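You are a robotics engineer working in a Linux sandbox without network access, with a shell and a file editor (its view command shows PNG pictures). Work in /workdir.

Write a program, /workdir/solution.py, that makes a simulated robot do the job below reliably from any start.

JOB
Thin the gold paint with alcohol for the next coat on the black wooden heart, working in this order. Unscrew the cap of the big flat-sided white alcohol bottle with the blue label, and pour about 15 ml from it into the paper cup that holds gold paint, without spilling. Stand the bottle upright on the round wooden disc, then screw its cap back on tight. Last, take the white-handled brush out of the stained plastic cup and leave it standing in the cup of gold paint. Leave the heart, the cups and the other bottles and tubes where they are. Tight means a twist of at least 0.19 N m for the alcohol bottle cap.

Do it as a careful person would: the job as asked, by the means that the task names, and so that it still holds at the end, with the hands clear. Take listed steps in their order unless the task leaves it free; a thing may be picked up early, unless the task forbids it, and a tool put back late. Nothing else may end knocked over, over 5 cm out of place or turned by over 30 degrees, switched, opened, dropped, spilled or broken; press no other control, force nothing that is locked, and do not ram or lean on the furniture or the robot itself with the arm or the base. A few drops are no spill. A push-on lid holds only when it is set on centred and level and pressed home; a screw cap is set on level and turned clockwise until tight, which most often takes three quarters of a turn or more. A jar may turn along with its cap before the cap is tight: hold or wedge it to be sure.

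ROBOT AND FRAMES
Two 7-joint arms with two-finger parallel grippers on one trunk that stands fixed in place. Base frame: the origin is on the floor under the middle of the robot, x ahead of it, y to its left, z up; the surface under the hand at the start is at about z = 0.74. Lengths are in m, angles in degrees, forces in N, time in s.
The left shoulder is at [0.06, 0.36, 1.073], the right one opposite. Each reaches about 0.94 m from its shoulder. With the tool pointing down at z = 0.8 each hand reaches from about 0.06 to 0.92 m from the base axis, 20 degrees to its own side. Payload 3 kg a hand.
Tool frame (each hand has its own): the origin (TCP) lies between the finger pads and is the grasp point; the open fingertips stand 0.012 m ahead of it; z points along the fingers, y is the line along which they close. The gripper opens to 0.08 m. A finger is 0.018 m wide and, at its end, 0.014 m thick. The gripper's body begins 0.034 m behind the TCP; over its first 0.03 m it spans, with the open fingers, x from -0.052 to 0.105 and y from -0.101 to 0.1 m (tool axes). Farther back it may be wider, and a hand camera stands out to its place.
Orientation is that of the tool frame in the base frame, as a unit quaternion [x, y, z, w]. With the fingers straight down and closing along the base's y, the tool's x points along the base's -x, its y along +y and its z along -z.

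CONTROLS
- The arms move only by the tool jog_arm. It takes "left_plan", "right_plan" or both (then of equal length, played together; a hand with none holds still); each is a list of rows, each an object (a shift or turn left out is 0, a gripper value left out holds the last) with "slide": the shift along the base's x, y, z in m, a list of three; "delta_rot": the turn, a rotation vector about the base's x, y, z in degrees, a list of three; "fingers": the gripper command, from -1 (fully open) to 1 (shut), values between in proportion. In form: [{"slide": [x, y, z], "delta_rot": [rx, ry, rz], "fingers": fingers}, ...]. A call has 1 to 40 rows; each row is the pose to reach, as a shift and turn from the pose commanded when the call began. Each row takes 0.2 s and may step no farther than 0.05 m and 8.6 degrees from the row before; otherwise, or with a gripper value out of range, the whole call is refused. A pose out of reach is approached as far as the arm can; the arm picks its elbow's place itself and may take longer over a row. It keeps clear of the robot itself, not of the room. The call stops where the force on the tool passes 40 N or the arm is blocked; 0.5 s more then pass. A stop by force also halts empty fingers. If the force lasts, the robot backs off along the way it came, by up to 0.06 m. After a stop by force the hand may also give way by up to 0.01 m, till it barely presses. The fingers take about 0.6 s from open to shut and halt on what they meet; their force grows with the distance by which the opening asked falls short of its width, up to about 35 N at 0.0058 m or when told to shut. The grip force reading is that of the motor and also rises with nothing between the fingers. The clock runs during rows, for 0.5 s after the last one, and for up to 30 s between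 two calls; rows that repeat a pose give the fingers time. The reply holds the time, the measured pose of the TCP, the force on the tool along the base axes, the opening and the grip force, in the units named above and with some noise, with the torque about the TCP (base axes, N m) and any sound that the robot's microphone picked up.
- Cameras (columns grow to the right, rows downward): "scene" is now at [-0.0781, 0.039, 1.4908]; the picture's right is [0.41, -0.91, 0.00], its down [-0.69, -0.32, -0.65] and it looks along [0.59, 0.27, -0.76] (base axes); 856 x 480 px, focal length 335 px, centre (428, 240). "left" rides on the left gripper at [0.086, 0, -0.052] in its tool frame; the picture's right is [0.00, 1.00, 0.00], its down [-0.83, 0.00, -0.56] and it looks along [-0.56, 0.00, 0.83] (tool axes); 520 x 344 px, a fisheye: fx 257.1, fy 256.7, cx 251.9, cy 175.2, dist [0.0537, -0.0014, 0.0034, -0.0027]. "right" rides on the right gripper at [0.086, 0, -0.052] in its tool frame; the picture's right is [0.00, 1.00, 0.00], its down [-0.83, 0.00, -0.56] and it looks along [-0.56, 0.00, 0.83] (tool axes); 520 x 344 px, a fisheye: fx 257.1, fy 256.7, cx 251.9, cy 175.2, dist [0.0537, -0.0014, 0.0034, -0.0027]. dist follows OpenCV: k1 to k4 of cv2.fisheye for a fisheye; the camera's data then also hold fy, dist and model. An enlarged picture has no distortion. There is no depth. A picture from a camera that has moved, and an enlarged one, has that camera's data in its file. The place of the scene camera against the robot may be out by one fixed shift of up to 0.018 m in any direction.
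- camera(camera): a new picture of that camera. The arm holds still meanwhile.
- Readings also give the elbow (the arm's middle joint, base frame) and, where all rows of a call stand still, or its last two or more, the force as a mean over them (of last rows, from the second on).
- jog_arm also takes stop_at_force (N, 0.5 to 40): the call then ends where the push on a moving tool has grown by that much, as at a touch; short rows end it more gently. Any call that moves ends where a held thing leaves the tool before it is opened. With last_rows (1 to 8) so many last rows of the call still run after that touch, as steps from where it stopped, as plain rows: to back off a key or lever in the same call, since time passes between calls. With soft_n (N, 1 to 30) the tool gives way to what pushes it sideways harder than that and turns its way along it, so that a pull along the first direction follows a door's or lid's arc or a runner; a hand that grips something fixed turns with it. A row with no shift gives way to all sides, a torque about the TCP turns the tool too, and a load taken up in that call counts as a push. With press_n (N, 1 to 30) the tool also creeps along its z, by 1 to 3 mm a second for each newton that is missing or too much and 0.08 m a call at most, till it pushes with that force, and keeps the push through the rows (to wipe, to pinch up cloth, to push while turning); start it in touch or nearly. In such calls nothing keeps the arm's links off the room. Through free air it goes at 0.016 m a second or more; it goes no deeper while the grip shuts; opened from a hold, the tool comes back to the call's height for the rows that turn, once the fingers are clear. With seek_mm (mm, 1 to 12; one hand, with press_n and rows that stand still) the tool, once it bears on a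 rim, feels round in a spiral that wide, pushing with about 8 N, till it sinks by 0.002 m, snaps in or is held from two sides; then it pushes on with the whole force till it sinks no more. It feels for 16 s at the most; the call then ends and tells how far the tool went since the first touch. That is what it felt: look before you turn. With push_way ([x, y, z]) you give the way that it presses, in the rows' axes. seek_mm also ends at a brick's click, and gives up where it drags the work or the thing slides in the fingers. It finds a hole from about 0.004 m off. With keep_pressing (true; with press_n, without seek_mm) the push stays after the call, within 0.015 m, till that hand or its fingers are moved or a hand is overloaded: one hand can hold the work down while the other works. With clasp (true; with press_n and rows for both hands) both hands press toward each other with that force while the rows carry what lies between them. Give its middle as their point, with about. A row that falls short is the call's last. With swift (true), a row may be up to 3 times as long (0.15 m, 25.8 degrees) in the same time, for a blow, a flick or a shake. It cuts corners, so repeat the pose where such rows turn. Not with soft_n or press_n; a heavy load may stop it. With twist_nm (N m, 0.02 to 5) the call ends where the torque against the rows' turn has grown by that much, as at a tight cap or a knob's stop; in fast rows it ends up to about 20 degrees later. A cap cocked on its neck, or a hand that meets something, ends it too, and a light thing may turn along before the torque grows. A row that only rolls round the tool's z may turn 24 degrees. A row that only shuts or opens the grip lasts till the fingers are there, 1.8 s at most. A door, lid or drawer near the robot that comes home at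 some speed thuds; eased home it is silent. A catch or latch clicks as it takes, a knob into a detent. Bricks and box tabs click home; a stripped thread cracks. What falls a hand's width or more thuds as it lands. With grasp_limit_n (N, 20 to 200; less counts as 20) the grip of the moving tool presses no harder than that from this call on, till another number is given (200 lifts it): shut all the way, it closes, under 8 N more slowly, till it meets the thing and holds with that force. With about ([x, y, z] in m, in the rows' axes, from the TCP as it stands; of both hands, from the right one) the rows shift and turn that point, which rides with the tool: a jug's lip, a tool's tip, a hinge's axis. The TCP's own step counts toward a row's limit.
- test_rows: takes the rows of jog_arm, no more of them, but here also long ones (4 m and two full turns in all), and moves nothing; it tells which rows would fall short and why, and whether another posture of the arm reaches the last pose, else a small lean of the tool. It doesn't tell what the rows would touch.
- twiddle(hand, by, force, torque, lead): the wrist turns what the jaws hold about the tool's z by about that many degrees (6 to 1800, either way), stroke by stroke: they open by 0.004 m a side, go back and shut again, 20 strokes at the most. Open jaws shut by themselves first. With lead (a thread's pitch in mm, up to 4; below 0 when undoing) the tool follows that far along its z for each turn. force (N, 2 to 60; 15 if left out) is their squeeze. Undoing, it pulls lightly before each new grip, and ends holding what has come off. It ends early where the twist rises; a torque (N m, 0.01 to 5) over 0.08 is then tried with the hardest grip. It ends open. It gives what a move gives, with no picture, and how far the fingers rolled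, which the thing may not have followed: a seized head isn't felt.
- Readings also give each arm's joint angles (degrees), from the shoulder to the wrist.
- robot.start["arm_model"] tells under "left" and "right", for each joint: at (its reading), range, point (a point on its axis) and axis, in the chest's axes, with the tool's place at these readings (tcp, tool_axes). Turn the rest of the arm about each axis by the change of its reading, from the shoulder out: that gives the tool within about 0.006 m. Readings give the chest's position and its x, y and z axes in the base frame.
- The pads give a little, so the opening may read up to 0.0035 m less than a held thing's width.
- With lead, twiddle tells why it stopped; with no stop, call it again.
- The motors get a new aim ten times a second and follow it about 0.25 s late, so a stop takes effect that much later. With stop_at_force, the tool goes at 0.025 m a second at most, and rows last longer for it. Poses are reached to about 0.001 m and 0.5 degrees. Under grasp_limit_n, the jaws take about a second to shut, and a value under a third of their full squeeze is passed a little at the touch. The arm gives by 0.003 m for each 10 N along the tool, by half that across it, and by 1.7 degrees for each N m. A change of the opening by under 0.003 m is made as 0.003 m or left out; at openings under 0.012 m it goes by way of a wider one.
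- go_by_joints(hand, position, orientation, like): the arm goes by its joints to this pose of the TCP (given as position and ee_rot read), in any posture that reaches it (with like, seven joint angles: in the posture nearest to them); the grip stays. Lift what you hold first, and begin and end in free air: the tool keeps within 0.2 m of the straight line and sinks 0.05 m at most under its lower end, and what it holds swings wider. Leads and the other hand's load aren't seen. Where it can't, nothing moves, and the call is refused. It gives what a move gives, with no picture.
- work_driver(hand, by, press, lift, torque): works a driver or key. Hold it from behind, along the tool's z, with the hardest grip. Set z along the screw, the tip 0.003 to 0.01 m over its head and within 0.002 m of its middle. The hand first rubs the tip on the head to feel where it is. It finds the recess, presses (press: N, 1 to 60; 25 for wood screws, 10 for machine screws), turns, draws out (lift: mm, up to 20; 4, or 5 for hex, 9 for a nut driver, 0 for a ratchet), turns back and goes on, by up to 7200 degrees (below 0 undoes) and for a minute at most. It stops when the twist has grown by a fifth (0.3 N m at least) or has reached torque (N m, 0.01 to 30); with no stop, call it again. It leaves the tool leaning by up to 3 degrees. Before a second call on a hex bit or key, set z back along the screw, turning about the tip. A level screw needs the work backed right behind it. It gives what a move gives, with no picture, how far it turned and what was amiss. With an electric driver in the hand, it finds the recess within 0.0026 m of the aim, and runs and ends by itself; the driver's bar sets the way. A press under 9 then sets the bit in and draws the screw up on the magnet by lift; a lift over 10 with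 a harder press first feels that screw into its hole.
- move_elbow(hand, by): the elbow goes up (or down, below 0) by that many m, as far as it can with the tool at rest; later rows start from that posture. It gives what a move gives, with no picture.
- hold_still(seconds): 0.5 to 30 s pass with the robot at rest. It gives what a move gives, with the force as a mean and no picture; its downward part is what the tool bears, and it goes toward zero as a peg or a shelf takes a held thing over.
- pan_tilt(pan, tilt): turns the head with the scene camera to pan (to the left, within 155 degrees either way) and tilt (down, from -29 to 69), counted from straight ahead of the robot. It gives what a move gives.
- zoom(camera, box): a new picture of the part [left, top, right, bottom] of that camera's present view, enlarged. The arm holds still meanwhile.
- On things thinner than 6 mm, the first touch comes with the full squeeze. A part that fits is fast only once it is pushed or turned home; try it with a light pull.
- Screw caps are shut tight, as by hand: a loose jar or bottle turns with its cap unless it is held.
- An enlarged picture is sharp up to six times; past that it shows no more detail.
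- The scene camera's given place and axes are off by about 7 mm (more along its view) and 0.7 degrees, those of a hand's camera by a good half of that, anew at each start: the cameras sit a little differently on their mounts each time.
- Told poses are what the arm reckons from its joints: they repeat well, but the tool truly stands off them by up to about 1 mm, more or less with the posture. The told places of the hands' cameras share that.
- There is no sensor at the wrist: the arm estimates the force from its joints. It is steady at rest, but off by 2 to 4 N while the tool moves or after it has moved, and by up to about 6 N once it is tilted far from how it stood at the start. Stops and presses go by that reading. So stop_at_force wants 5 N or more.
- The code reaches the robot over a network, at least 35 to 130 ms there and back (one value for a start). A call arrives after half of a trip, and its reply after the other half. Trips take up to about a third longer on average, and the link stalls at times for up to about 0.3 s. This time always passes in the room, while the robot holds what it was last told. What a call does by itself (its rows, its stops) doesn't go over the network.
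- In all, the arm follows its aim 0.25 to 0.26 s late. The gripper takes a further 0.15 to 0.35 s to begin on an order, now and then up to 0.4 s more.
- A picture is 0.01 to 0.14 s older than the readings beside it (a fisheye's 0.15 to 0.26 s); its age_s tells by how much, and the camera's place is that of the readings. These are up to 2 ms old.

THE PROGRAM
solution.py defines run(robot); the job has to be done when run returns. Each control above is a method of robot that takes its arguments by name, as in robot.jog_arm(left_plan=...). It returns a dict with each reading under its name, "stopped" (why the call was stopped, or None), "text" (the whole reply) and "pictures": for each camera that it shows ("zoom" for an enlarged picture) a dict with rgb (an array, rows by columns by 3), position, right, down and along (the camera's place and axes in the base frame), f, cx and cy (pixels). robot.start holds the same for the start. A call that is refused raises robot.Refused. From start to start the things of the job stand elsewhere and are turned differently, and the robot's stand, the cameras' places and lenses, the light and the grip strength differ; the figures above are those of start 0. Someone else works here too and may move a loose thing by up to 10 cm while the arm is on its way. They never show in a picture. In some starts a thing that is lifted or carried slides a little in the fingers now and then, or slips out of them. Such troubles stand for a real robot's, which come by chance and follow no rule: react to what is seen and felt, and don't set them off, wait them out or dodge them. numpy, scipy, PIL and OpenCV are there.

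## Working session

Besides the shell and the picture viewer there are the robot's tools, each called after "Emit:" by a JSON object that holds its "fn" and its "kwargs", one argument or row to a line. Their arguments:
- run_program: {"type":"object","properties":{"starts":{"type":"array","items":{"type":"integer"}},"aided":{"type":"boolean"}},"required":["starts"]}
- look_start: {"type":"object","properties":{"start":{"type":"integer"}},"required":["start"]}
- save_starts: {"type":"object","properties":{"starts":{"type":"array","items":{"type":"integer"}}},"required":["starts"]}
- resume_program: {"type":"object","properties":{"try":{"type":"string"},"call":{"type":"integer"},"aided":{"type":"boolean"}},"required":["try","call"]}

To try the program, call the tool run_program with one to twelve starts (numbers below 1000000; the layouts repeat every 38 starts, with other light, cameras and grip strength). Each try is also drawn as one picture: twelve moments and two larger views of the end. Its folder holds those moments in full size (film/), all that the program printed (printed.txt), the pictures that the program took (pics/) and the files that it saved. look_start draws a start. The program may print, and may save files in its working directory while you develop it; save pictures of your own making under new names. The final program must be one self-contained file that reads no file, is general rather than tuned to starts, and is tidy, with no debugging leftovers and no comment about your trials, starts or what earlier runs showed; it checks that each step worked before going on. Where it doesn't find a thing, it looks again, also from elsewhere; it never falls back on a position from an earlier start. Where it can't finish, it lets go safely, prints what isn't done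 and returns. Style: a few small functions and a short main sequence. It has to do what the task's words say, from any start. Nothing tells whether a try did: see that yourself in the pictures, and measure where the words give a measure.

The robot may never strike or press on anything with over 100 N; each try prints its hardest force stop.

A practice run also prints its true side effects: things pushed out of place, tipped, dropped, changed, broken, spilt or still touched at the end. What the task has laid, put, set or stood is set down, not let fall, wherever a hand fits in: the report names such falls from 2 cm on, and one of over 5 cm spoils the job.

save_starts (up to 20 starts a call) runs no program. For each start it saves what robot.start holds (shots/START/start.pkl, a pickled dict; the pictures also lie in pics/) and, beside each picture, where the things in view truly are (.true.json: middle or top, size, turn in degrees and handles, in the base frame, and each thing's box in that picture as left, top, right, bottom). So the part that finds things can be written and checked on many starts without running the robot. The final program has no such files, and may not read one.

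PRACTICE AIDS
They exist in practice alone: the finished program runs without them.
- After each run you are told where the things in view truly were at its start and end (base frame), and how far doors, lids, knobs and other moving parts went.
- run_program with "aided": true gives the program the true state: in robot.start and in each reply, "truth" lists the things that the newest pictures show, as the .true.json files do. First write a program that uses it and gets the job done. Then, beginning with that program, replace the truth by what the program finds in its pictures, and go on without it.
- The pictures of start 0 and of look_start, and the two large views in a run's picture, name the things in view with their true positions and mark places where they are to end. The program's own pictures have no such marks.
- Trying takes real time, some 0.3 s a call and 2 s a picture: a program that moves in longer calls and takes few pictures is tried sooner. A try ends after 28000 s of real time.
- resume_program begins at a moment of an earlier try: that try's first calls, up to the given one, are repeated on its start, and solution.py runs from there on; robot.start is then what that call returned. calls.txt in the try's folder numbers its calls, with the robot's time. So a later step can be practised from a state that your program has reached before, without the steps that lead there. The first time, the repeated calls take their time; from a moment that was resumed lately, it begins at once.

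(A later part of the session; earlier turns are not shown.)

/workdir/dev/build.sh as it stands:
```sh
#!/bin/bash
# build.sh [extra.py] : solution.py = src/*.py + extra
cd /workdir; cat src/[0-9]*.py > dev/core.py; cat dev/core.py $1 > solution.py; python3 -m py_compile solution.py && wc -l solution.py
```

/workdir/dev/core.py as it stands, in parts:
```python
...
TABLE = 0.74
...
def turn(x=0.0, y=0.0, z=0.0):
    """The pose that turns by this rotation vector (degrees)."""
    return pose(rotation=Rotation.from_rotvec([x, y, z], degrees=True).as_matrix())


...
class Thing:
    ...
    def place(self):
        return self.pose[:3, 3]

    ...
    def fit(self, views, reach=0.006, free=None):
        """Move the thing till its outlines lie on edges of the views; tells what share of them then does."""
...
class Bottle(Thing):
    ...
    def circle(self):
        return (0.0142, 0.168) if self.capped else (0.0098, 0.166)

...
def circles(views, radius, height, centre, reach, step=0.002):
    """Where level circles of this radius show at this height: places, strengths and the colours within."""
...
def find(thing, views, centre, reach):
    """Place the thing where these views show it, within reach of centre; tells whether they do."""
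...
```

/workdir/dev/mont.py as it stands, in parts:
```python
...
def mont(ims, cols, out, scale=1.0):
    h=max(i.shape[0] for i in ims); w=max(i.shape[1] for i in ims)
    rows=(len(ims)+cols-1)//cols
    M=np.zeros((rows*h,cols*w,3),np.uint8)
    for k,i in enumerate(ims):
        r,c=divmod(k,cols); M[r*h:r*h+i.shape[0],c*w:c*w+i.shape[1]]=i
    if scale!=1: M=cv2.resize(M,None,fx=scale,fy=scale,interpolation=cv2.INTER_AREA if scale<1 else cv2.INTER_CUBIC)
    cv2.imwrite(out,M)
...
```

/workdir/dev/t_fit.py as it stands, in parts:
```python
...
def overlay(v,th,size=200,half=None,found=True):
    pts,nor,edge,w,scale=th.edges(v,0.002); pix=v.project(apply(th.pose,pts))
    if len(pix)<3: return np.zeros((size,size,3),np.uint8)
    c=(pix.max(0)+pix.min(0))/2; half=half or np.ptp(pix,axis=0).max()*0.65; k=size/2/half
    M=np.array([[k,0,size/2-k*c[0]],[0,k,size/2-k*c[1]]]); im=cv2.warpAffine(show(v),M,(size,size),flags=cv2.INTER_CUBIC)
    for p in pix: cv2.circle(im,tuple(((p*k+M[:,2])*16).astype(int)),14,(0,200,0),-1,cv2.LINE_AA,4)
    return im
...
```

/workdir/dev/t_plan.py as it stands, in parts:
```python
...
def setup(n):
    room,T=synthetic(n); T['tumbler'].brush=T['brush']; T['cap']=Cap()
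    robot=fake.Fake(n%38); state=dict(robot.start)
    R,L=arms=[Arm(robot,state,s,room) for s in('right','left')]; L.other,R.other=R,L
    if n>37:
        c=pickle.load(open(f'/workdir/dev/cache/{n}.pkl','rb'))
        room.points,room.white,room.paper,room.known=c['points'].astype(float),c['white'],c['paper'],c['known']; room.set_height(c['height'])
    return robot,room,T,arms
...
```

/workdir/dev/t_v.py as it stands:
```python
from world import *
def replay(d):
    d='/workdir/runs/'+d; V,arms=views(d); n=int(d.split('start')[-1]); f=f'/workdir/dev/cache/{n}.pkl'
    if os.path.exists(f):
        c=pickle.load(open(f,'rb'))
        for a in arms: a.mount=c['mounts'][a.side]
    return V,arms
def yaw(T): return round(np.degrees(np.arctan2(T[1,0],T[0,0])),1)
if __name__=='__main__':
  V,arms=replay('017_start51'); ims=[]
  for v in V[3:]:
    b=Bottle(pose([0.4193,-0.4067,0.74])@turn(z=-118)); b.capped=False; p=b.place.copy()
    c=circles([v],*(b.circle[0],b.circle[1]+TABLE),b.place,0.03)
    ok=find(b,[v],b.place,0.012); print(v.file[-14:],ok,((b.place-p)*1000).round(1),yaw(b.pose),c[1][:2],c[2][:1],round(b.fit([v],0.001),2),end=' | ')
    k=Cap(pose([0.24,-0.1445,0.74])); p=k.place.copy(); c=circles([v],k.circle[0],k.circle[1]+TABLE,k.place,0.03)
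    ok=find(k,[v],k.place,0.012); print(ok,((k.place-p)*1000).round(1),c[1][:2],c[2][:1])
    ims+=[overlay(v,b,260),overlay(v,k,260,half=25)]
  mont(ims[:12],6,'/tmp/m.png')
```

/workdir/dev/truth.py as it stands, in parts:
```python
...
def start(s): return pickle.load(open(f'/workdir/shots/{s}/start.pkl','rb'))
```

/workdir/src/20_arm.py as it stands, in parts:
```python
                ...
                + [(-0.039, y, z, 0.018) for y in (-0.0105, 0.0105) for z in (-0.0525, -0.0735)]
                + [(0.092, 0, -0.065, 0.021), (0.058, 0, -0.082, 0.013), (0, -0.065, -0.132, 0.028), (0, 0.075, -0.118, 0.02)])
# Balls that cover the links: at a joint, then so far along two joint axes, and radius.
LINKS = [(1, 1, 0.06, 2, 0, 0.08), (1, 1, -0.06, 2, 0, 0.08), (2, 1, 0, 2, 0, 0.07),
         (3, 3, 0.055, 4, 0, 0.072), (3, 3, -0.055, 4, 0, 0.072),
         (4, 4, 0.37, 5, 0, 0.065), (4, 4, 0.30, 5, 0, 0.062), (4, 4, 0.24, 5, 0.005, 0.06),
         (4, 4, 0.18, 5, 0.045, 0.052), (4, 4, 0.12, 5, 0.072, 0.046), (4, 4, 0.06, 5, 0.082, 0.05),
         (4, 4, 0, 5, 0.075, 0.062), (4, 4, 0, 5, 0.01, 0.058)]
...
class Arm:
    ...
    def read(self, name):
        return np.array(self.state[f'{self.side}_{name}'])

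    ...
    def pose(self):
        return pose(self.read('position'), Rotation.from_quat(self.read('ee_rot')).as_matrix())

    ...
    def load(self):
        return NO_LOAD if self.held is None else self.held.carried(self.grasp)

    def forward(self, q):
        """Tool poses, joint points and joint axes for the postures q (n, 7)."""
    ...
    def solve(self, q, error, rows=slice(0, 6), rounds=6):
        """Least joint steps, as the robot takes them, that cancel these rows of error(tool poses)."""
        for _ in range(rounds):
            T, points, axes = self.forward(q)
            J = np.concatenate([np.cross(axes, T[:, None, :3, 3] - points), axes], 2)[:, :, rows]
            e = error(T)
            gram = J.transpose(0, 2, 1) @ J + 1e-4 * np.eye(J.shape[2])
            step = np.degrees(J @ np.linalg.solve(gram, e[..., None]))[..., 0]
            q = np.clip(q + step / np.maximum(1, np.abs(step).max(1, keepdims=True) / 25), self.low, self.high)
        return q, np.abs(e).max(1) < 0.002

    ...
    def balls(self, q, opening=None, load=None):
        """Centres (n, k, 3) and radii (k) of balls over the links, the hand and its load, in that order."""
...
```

View /tmp/m.png

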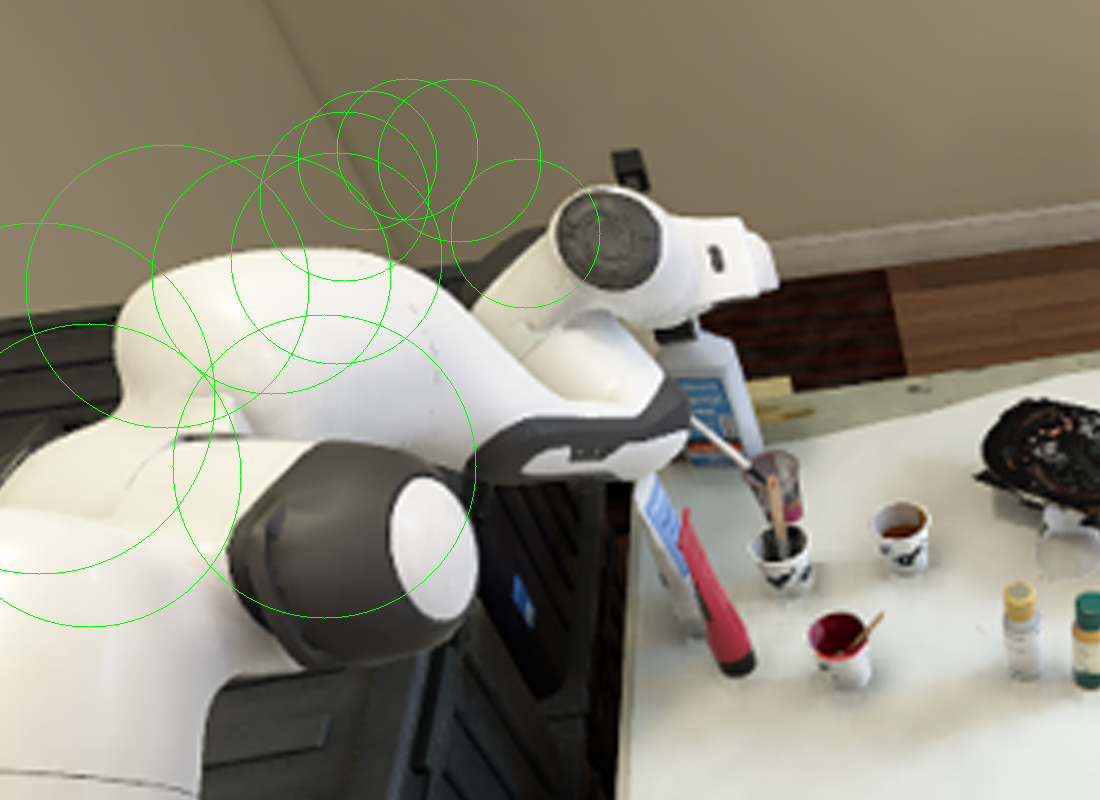

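```bash
cd /workdir/dev; cat > /tmp/a.py <<'E'
from t_plan import *
for n in range(0,38,3):
    m=truth.start(n)['arm_model']
    for s in('left','right'):
        P=np.array(m[s]['point']);A=np.array(m[s]['axis']); z=np.array(m[s]['tool_axes'][2])
        print(n,s,'a0z',A[0,2],'a1y',A[1,1].round(1),'a2.up',(A[2]@(P[2]-P[1])).round(2),'a3y',A[3,1].round(1),'a4',(A[4]@(P[4]-P[3])).round(2),'a5y',A[5,1].round(1),'a6',(A[6]@z).round(1),m[s]['range'][6],m[s]['at'])
E
/tmp/py /tmp/a.py; cat t_h.py | head -40
```

```text
0 left a0z -1.0 a1y 1.0 a2.up -0.32 a3y 1.0 a4 -0.38 a5y 1.0 a6 -1.0 [-209.0, 119.0] [-11.47, -31.31, 0.09, 145.74, 0.05, 65.55, -11.39]
0 right a0z 1.0 a1y 0.8 a2.up 0.32 a3y 0.8 a4 0.38 a5y 0.8 a6 1.0 [-209.0, 119.0] [36.21, 9.58, 4.62, 107.6, -0.86, 62.86, 41.17]
3 left a0z -1.0 a1y 0.6 a2.up -0.32 a3y 0.6 a4 -0.38 a5y 0.6 a6 -1.0 [-209.0, 119.0] [51.81, -11.16, 4.48, 123.96, 0.85, 67.24, 55.9]
3 right a0z 1.0 a1y 1.0 a2.up 0.32 a3y 1.0 a4 0.38 a5y 1.0 a6 1.0 [-209.0, 119.0] [-11.66, -41.09, -0.77, 154.01, -0.53, 67.04, -12.05]
6 left a0z -1.0 a1y 1.0 a2.up -0.32 a3y 1.0 a4 -0.38 a5y 1.0 a6 -1.0 [-209.0, 119.0] [2.63, -3.49, -0.38, 122.14, -0.09, 61.37, 2.22]
6 right a0z 1.0 a1y 0.9 a2.up 0.32 a3y 0.9 a4 0.38 a5y 0.9 a6 1.0 [-209.0, 119.0] [23.93, 1.08, 7.16, 107.89, -0.13, 71.09, 31.1]
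9 left a0z -1.0 a1y 1.0 a2.up -0.32 a3y 1.0 a4 -0.38 a5y 1.0 a6 -1.0 [-209.0, 119.0] [-0.74, -17.73, 4.13, 131.38, 1.38, 66.31, 2.65]
9 right a0z 1.0 a1y 1.0 a2.up 0.32 a3y 0.9 a4 0.38 a5y 0.9 a6 1.0 [-209.0, 119.0] [13.69, 12.64, 5.03, 93.65, -1.15, 73.76, 18.96]
12 left a0z -1.0 a1y 1.0 a2.up -0.32 a3y 1.0 a4 -0.38 a5y 1.0 a6 -1.0 [-209.0, 119.0] [4.12, -17.69, 6.58, 138.37, 2.31, 59.27, 9.23]
12 right a0z 1.0 a1y 0.9 a2.up 0.32 a3y 0.9 a4 0.38 a5y 0.9 a6 1.0 [-209.0, 119.0] [20.04, -10.32, 5.01, 126.63, 1.07, 63.59, 24.67]
15 left a0z -1.0 a1y 1.0 a2.up -0.32 a3y 1.0 a4 -0.38 a5y 1.0 a6 -1.0 [-209.0, 119.0] [4.63, -25.63, 7.04, 134.07, 3.18, 71.4, 9.94]
15 right a0z 1.0 a1y 1.0 a2.up 0.32 a3y 1.0 a4 0.38 a5y 1.0 a6 1.0 [-209.0, 119.0] [10.62, -4.29, 5.19, 113.73, 0.35, 70.55, 15.63]
18 left a0z -1.0 a1y 1.0 a2.up -0.32 a3y 1.0 a4 -0.38 a5y 1.0 a6 -1.0 [-209.0, 119.0] [-4.07, -16.45, -1.09, 135.4, -0.34, 61.02, -4.93]
18 right a0z 1.0 a1y 0.9 a2.up 0.32 a3y 0.8 a4 0.38 a5y 0.8 a6 1.0 [-209.0, 119.0] [31.22, -16.08, 8.91, 135.42, 2.85, 60.54, 38.4]
21 left a0z -1.0 a1y 1.0 a2.up -0.32 a3y 1.0 a4 -0.38 a5y 1.0 a6 -1.0 [-209.0, 119.0] [0.59, -14.38, 6.22, 128.73, 1.67, 65.65, 5.85]
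21 right a0z 1.0 a1y 1.0 a2.up 0.32 a3y 0.9 a4 0.38 a5y 0.9 a6 1.0 [-209.0, 119.0] [16.11, 3.65, 4.42, 104.33, -0.3, 72.03, 20.64]
24 left a0z -1.0 a1y 1.0 a2.up -0.32 a3y 1.0 a4 -0.38 a5y 1.0 a6 -1.0 [-209.0, 119.0] [-1.85, -10.43, -0.69, 134.66, -0.16, 55.73, -2.49]
24 right a0z 1.0 a1y 0.9 a2.up 0.32 a3y 0.8 a4 0.38 a5y 0.8 a6 1.0 [-209.0, 119.0] [29.73, -4.16, 5.02, 127.9, 0.49, 56.33, 34.56]
27 left a0z -1.0 a1y 1.0 a2.up -0.32 a3y 1.0 a4 -0.38 a5y 1.0 a6 -1.0 [-209.0, 119.0] [-7.27, -32.29, -1.78, 144.19, -1.03, 68.09, -8.39]
27 right a0z 1.0 a1y 0.7 a2.up 0.32 a3y 0.6 a4 0.38 a5y 0.7 a6 1.0 [-209.0, 119.0] [44.66, -3.43, 4.86, 116.87, 0.42, 66.72, 49.18]
30 left a0z -1.0 a1y 1.0 a2.up -0.32 a3y 0.9 a4 -0.38 a5y 0.9 a6 -1.0 [-209.0, 119.0] [17.7, 8.89, 4.22, 108.84, -0.73, 62.29, 22.2]
30 right a0z 1.0 a1y 1.0 a2.up 0.32 a3y 1.0 a4 0.38 a5y 1.0 a6 1.0 [-209.0, 119.0] [1.06, -29.31, 4.86, 142.08, 2.59, 67.15, 4.31]
33 left a0z -1.0 a1y 0.9 a2.up -0.32 a3y 0.9 a4 -0.38 a5y 0.9 a6 -1.0 [-209.0, 119.0] [-19.37, -28.18, -0.57, 140.8, -0.29, 67.39, -19.71]
33 right a0z 1.0 a1y 0.8 a2.up 0.32 a3y 0.7 a4 0.38 a5y 0.7 a6 1.0 [-209.0, 119.0] [35.27, 1.84, 6.17, 111.21, -0.22, 66.93, 41.51]
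36 left a0z -1.0 a1y 0.8 a2.up -0.32 a3y 0.8 a4 -0.38 a5y 0.8 a6 -1.0 [-209.0, 119.0] [33.81, 17.74, 4.58, 87.85, -1.45, 74.47, 38.58]
36 right a0z 1.0 a1y 1.0 a2.up 0.32 a3y 1.0 a4 0.38 a5y 1.0 a6 1.0 [-209.0, 119.0] [-15.76, -37.85, -2.69, 143.61, -1.75, 74.29, -17.38]
from replay import *; from core import *; from mont import mont
V,(L,R)=views('../runs/013_start13'); ims=[]
for v in V[1::2]:
    L.state.update(v.state); im=show(v).copy(); T=L.pose
    for *c,r in HAND:
        p=apply(T,np.array([c]))[0]; u=v.project(p); rr=v.focal[0]*r/np.linalg.norm(p-v.eye); cv2.circle(im,tuple(u.astype(int)),int(rr),(0,200,0),1,cv2.LINE_AA)
    for x in np.arange(-0.06,0.111,0.01):
        for z in np.arange(-0.15,0.011,0.01):
            if v is V[1]: cv2.circle(im,tuple(v.project(apply(T,np.array([[x,0,z]]))[0]).astype(int)),2 if abs(x)<1e-6 or abs(z)<1e-6 else 1,(0,0,255),-1)
    ims+= [show(v),im]
mont(ims[::2]+ims[1::2],3,'m0.png')
```

```bash
cd /workdir; python3 - <<'E'
import re
p='src/20_arm.py'; s=open(p).read()
s=s.replace("""        T, points, axes = self.forward(q)
        links = [points[:, j] + s * axes[:, a] + t * axes[:, b] for j, a, s, b, t, _ in LINKS]
""","""        T, points, axes = self.forward(q)
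        links = [points[:, j] + self.sign * (s * axes[:, a] - t * axes[:, b]) for j, a, s, b, t, _ in LINKS]
""")
s=s.replace("# Balls that cover the links: at a joint, then so far along two joint axes, and radius.","# Balls that cover the links: at a joint, then so far along two joint axes (mirrored for the other arm), and radius.")
open(p,'w').write(s)
E
dev/build.sh; cat > /tmp/a.py <<'E'
from t_plan import *
import json
ims=[]
for run,fr,k in (('018_start43',-1,-1),('018_start51',-1,-1),('017_start51',6,None),('017_start51',8,None),('017_start55',6,None),('017_start55',-1,-1)):
    n=int(run.split('start')[1]); robot,room,T,arms=setup(n)
    e=[json.loads(l) for l in open(f'/workdir/runs/{run}/log.jsonl')]; e=[x['r'] for x in e if 'clock' in x['r']]
    f=sorted(glob.glob(f'/workdir/runs/{run}/film/*.png'))[fr]; t=float(f.split('_')[-1][:-5])
    r=e[-1] if k else min(e,key=lambda r:abs(r['clock']-t)); print(f,r['clock'])
    j=json.load(open(f'/workdir/runs/{run}/pics/000_scene.json'))
    im=cv2.imread(f)[20:379]; im=cv2.resize(im,(856,480),interpolation=cv2.INTER_CUBIC)
    for a in arms:
        c,rr=a.balls(np.array(r[a.side+'_joint angles']))
        for i in list(range(2,13))+[27,28,29,30,37,38]:
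            d=c[0,i]-j['position']; z=d@j['along']; u=(d@j['right']/z*j['f']+j['cx']); v=(d@j['down']/z*j['f']+j['cy'])
            cv2.circle(im,(int(u),int(v)),int(rr[i]/z*j['f']),(0,200,0) if i<13 else (0,0,255),1,cv2.LINE_AA)
    ims.append(im)
mont(ims,2,'/tmp/m.png')
E
/tmp/py /tmp/a.py
```

```text
1303 solution.py
/workdir/runs/018_start43/film/11_54s.png 53.5
/workdir/runs/018_start51/film/11_118s.png 117.7
/workdir/runs/017_start51/film/06_121s.png 121.4
/workdir/runs/017_start51/film/08_173s.png 173.2
/workdir/runs/017_start55/film/06_62s.png 61.8
/workdir/runs/017_start55/film/11_87s.png 86.6
```

View /tmp/m.png

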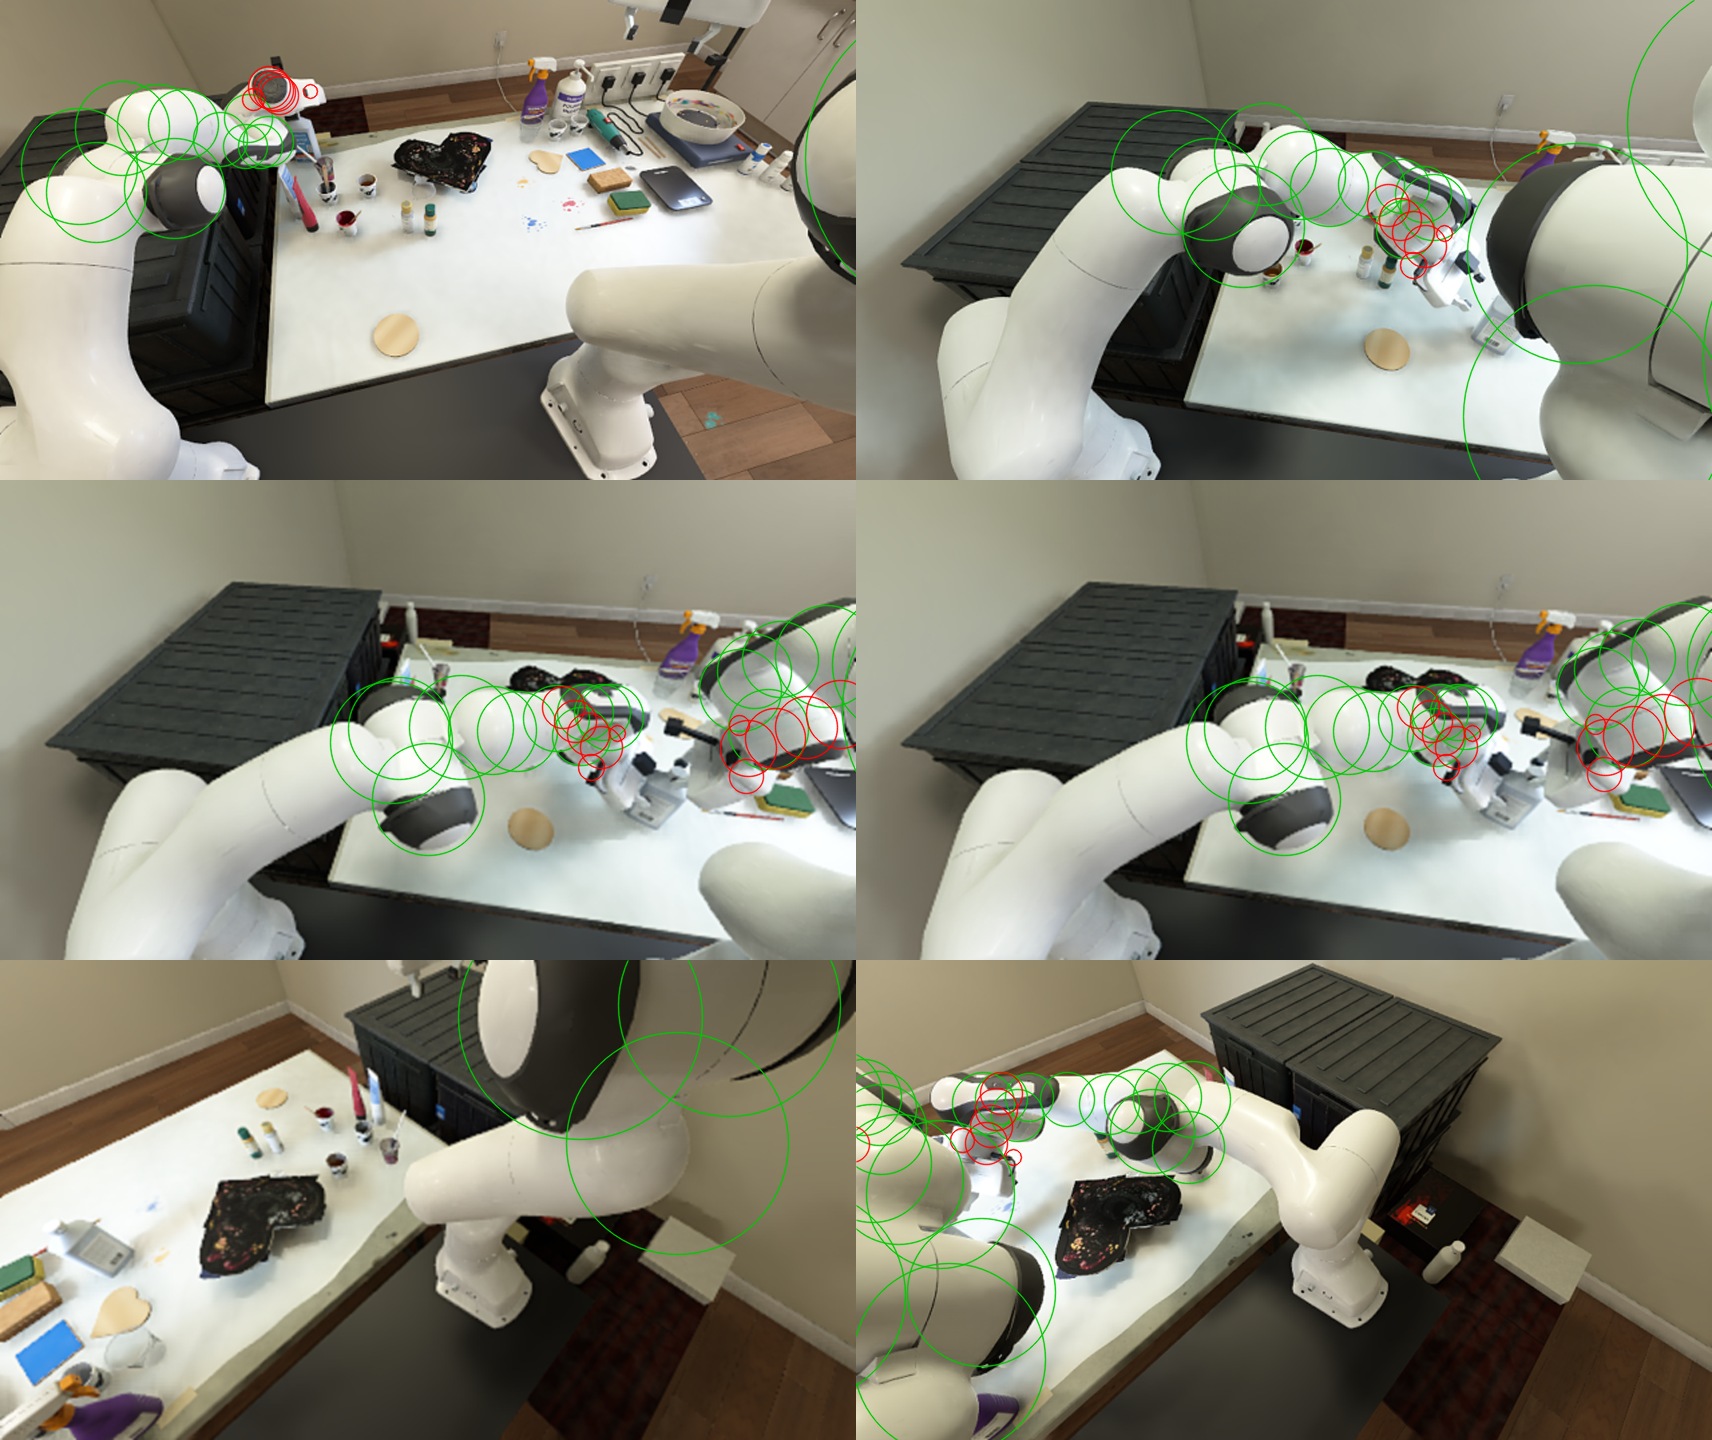

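```bash
cd /workdir; cat dev/replay.py; cat > /tmp/a.py <<'E'
from t_plan import *
import json
ims=[]
for n in (0,3,6,13,17,26,36,27,8,30,37,33):
    robot,room,T,arms=setup(n); p=robot.start['pictures']['scene']; im=np.ascontiguousarray(p['rgb'][...,::-1]); a=arms[0]
    c,rr=a.balls(a.joints); d=c[0,11]-p['position']; z=d@p['along']; u0=(d@p['right']/z*p['f']+p['cx']); v0=(d@p['down']/z*p['f']+p['cy'])
    print(n,u0,v0)
    for i in list(range(2,13))+[27,28,29,30,37,38]:
        d=c[0,i]-p['position']; z=d@p['along']; u=(d@p['right']/z*p['f']+p['cx']); v=(d@p['down']/z*p['f']+p['cy'])
        cv2.circle(im,(int(u),int(v)),int(rr[i]/z*p['f']),(0,200,0) if i<13 else (0,0,255),1,cv2.LINE_AA)
    if 40<u0<816 and 20<v0<440: ims.append(im)
mont(ims[:4],2,'/tmp/m.png')
E
/tmp/py /tmp/a.py
```

```text
import sys; sys.path.insert(0,'/workdir/dev')
import json,glob,cv2,numpy as np, core, truth
np.set_printoptions(precision=4,suppress=True,linewidth=160)
def pic(f):
    p=json.load(open(f[:-4]+'.json')); p['rgb']=cv2.imread(f)[...,::-1].copy(); return p
def views(d,room=None,first=0,last=10**6,hook=None):
    """Rebuild the views of a logged run."""
    n=int(d.rstrip('/').split('start')[-1]); log=[json.loads(l) for l in open(d+'/log.jsonl')]
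    state={k:v for k,v in truth.start(n%38).items() if k!='pictures'}; state.update(log[0]['r'])
    L,R=[core.Arm(None,state,s,room) for s in('left','right')]; L.other,R.other=R,L
    files=[f for f in sorted(glob.glob(d+'/pics/*.png'),key=lambda f:int(f.split('/')[-1].split('_')[0])) if int(f.split('/')[-1].split('_')[0])>0]
    out=[]; k=0
    for e in log[1:]:
        state.update(e['r'])
        if e['name'] in('camera','zoom') and 'refused' not in e['r']:
            f=files[k]; k+=1; c=e['args']['camera']
            if c=='scene' or not first<=k-1<=last: continue
            v=core.View(pic(f),L if c=='left' else R); v.file=f; v.state=dict(state); out.append(v)
    return out,(L,R)
def show(v): return v.colour[...,::-1].astype(np.uint8)
0 582.6307183252561 102.017846564933
3 462.263581025186 25.42033072344654
6 693.3423194707761 93.6321878989678
13 616.35442349015 84.93139768732337
17 415.21608351158807 3.508460988019408
26 435.58987619057353 71.28409147323168
36 461.0439163802975 76.1644678904913
27 556.6665495900766 158.5994393166847
8 386.4256655609543 121.19840130835816
30 510.8763914375472 29.55393835307129
37 549.0989842682102 56.17198425710984
33 463.1685391213017 45.090365237446065
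```

View /tmp/m.png

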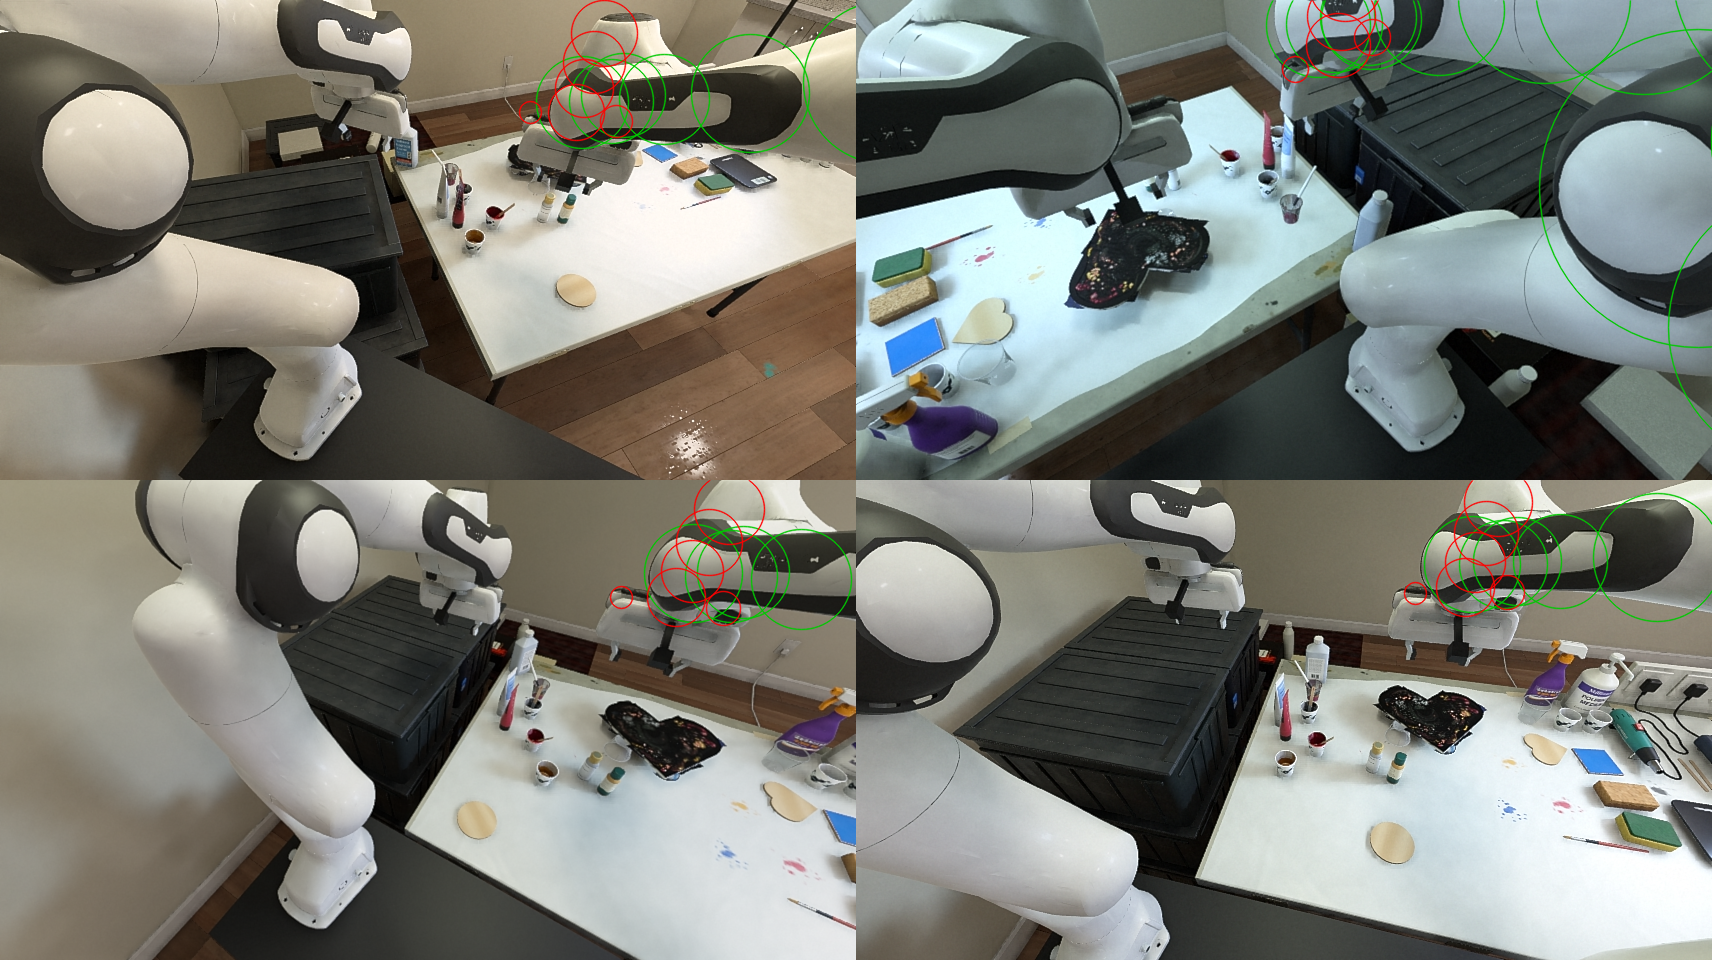

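```bash
cd /workdir; python3 - <<'E'
p='src/20_arm.py'; s=open(p).read()
s=s.replace("(0.058, 0, -0.082, 0.013), (0, -0.065, -0.132, 0.028), (0, 0.075, -0.118, 0.02)])","(0.058, 0, -0.082, 0.013), (0, -0.068, -0.128, 0.029), (0, 0.068, -0.128, 0.029)])")
open(p,'w').write(s)
E
dev/build.sh; cat dev/recache.py dev/mkcache.py dev/t_map.py; cat > /tmp/a.py <<'E'
from t_v import *
V,arms=replay('018_start51'); ims=[]
print([v.file[-13:] for v in V])
for k in (0,2):
  W=V[k:k+2]
  b=Bottle(pose([0.93,0.114,0.74])@turn(z=92)) if k==0 else Bottle(pose([0.403,-0.382,0.74])@turn(z=61))
  p=b.place.copy(); ims+=[overlay(v,b,400) for v in W]
  c=circles(W,b.circle[0],b.circle[1]+TABLE,b.place,0.03); print(c)
  ok=find(b,W,b.place,0.012); print(ok,((b.place-p)*1000).round(1),yaw(b.pose),b.fit(W,0.001))
  ims+=[overlay(v,b,400) for v in W]
mont(ims,4,'/tmp/m.png')
E
/tmp/py /tmp/a.py
```

```text
1303 solution.py
from world import *
for f in sorted(glob.glob('cache/*.pkl')):
    c=pickle.load(open(f,'rb')); room=Room(); b=Brush(); things=[Bottle(),Cup(),Disc(),Tumbler(b),b]
    for t in things: t.pose=c['poses'][type(t).__name__]
    room.points,room.white,room.paper,room.known=c['points'].astype(float),c['white'],c['paper'],c['known']; room.erase(*things)
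    c.update(points=room.points.astype(np.float32),white=room.white,height=room.height); pickle.dump(c,open(f,'wb'))
from world import *
os.makedirs('cache',exist_ok=True)
for d in sys.argv[1:]:
    V,arms=cached(d); n=int(d.split('start')[-1]); b=Brush(); things=[Bottle(),Cup(),Disc(),Tumbler(b)]
    ok=[find(t,V[::3]+V[1::3],np.array([0.62,0,0]),0.64) for t in things]
    room=Room(); room.things=things+[b]; room.survey([V[i:i+3] for i in range(0,len(V),3)])
    st=json.loads(open(d+'/log.jsonl').readline())['r']
    key=json.load(open(d+'/pics/000_left.json'))['position']
    pickle.dump(dict(key=key,n=n,mounts={a.side:a.mount for a in arms},poses={type(t).__name__:t.pose for t in room.things},points=room.points.astype(np.float32),white=room.white,paper=room.paper,known=room.known,height=room.height),open(f'cache/{n}.pkl','wb'))
    print(d,ok,key,len(room.points),flush=True); cv2.imwrite(f'cache/{n}.png',draw(room))
import sys; sys.path.insert(0,'/workdir/dev')
from replay import *; from core import *; from mont import mont; import time,pickle,os
def cached(d,room=None):
    V,arms=views(d,room,last=47); f=d+'/mount.pkl'
    if os.path.exists(f):
        for a,m in zip(arms,pickle.load(open(f,'rb'))): a.mount=m
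    else:
        calibrate(V[::3],arms); pickle.dump([a.mount for a in arms],open(f,'wb'))
    return V,arms
_st=core.stereo
def stereo_cached(views):
    f=views[0].file[:-4]+'.cloud.npy'
    if not os.path.exists(f): np.save(f,_st(views).astype(np.float32))
    return np.load(f).astype(float)
core.stereo=stereo_cached
def draw(room):
    im=cv2.applyColorMap(np.clip((room.height-0.72)/0.28*255,0,255).astype(np.uint8),cv2.COLORMAP_TURBO)
    im[room.paper]=230
    return cv2.resize(im[::-1,::-1][40:270],None,fx=2,fy=2,interpolation=cv2.INTER_NEAREST)
if __name__=='__main__':
    ims=[]
    for d in sys.argv[1:]:
        t=time.time(); V,arms=cached(d); t1=time.time()
        room=Room(); room.survey([V[i:i+3] for i in range(0,len(V),3)]); print(d,t1-t,time.time()-t1)
        ims.append(draw(room))
    mont(ims,3,'/workdir/dev/m0.png')
['/014_left.png', '/015_zoom.png', '050_right.png', '/051_zoom.png', '055_right.png', '058_right.png', '061_right.png']
(array([[0.934, 0.114, 0.908],
       [0.9  , 0.118, 0.908],
       [0.9  , 0.144, 0.908],
       [0.934, 0.088, 0.908],
       [0.94 , 0.14 , 0.908],
       [0.902, 0.094, 0.908]]), array([0.6046, 0.2679, 0.2551, 0.2218, 0.1961, 0.1923], dtype=float32), array([[1.0147, 1.0035, 0.9946],
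       [0.9319, 0.9522, 0.9546],
       [0.9025, 0.9238, 0.9242],
       [1.0857, 1.1201, 1.235 ],
       [0.5114, 0.5126, 0.495 ],
       [1.1237, 1.1191, 1.1137]], dtype=float32))
True [3.9 0.1 0. ] 90.3 0.48333052
(array([[ 0.403, -0.382,  0.908],
       [ 0.407, -0.356,  0.908]]), array([0.5243, 0.2609], dtype=float32), array([[1.0866, 1.0485, 1.0499],
       [0.7603, 0.7731, 0.7754]], dtype=float32))
True [0.  0.7 0. ] 61.4 0.36160287
```

View /tmp/m.png

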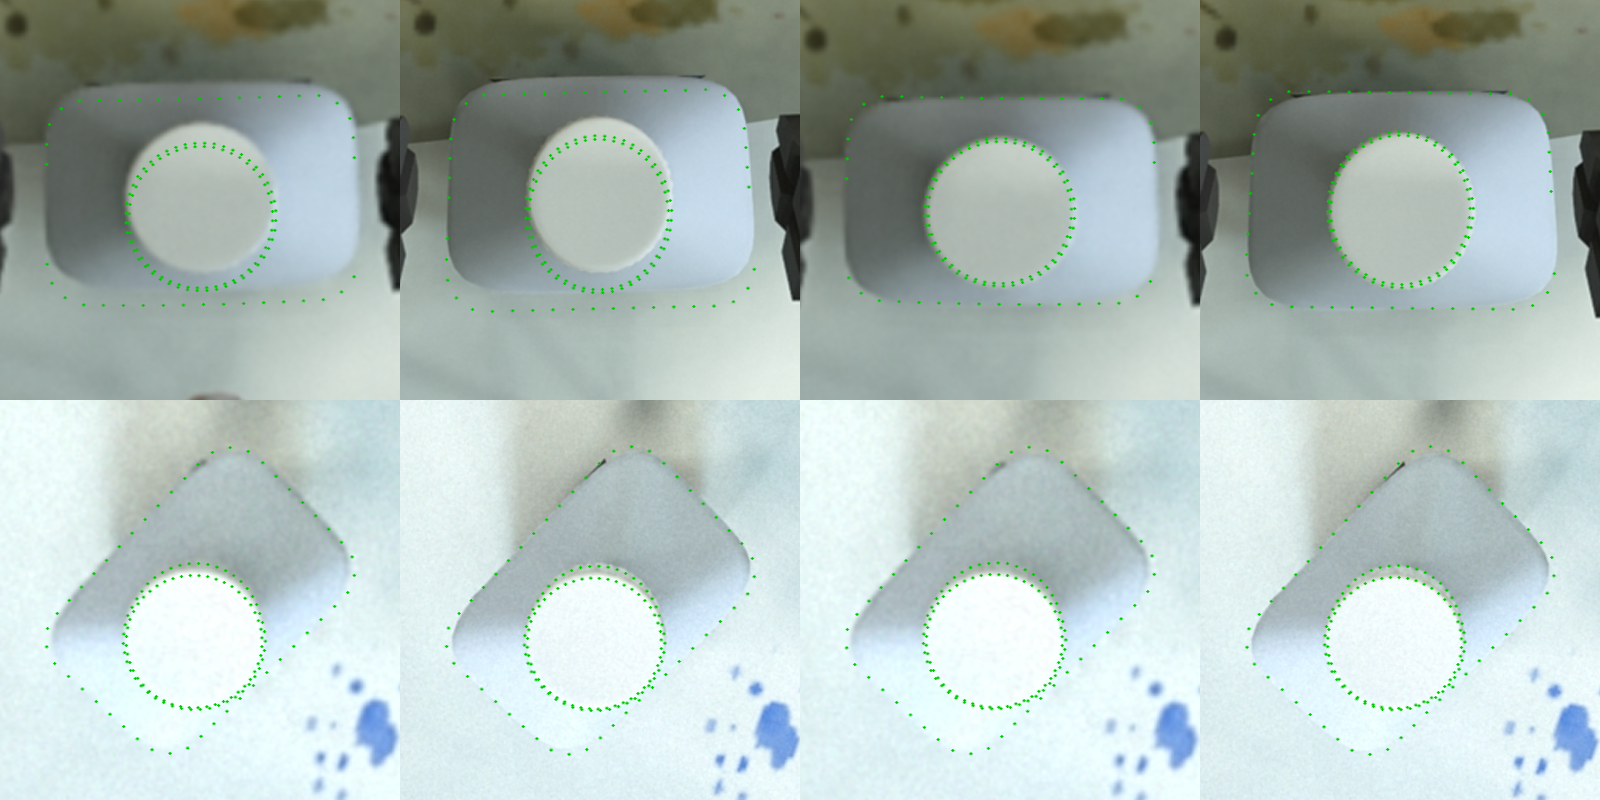

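```bash
cd /workdir/dev; cp -r cache /tmp/cache_old; rm ../runs/012_*/mount.pkl ../runs/012_*/pics/*.cloud.npy; (OMP_NUM_THREADS=1 /tmp/py mkcache.py ../runs/012_start{38,41,43,46,47,51} > /tmp/o1 2>&1 &  OMP_NUM_THREADS=1 /tmp/py mkcache.py ../runs/012_start{55,61,64,69,74,75} > /tmp/o2 2>&1; wait); cat /tmp/o1 /tmp/o2; cat t_cal.py
```

```text
../runs/012_start38 [np.True_, np.True_, np.True_, np.True_] [0.2934, 0.3897, 1.1105] 439259
../runs/012_start41 [np.True_, np.True_, np.True_, np.True_] [0.4898, -0.0003, 1.1329] 375647
../runs/012_start43 [np.True_, np.True_, np.True_, np.True_] [0.4319, 0.3062, 1.1241] 394093
../runs/012_start46 [np.True_, np.True_, np.True_, np.True_] [0.397, 0.4021, 1.0953] 391271
../runs/012_start47 [np.True_, np.True_, np.True_, np.True_] [0.4286, 0.3519, 1.0895] 366278
../runs/012_start51 [np.True_, np.True_, np.True_, np.True_] [0.3743, 0.301, 1.0939] 404834
../runs/012_start55 [np.True_, np.True_, np.True_, np.True_] [0.3994, -0.0136, 1.1834] 463037
../runs/012_start61 [np.True_, np.True_, np.True_, np.True_] [0.476, 0.3438, 1.1688] 359642
../runs/012_start64 [np.True_, np.True_, np.True_, np.True_] [0.3223, -0.0415, 1.1375] 413662
../runs/012_start69 [np.True_, np.True_, np.True_, np.True_] [0.3955, 0.2906, 1.1277] 348878
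../runs/012_start74 [np.True_, np.True_, np.True_, np.True_] [0.3206, -0.0453, 1.1582] 340579
../runs/012_start75 [np.True_, np.True_, np.True_, np.True_] [0.3217, -0.0515, 1.1506] 453655
from t_fit import *
for d in sys.argv[1:]:
    V,arms=cached(d); n=int(d.split('start')[-1])
    pairs=matched_rays(V[::3])
    for a in arms:
        H=[]
        for u,v,ra,rb in pairs:
            if u.arm is a and v.arm is a and len(ra):
                p,q=ra@u.pose[:3,:3].T,rb@v.pose[:3,:3].T; b=v.eye-u.eye; c=np.cross(p,q); n2=(c*c).sum(1)
                t=(np.cross(b,q)*c).sum(1)/n2; ok=(np.abs(c@b)/np.sqrt(n2)<0.0015)&(n2>0.1)
                H+=list((u.eye+p*t[:,None])[ok,2])
        H=np.array(H)*1000; h=np.arange(725,755,0.25); dens=np.exp(-0.5*((H[:,None]-h)/1.2)**2).sum(0)
        print(d[-7:],a.side[0],'mount',np.round(a.mount[:3,3]*1000,1),'table',h[dens.argmax()],int(dens.max()),end=' ')
        for k,th in true_things(n).items():
            p0=th.place.copy(); U=[v for v in V if v.arm is a and np.linalg.norm(v.eye[:2]-p0[:2])<0.35]
            if len(U)>5: s=th.fit(U,0.004,free=list(th.free)+[2]); print(k,round(float(s),2),np.round((th.place-p0)*1000,1),end=' ')
        print()
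```

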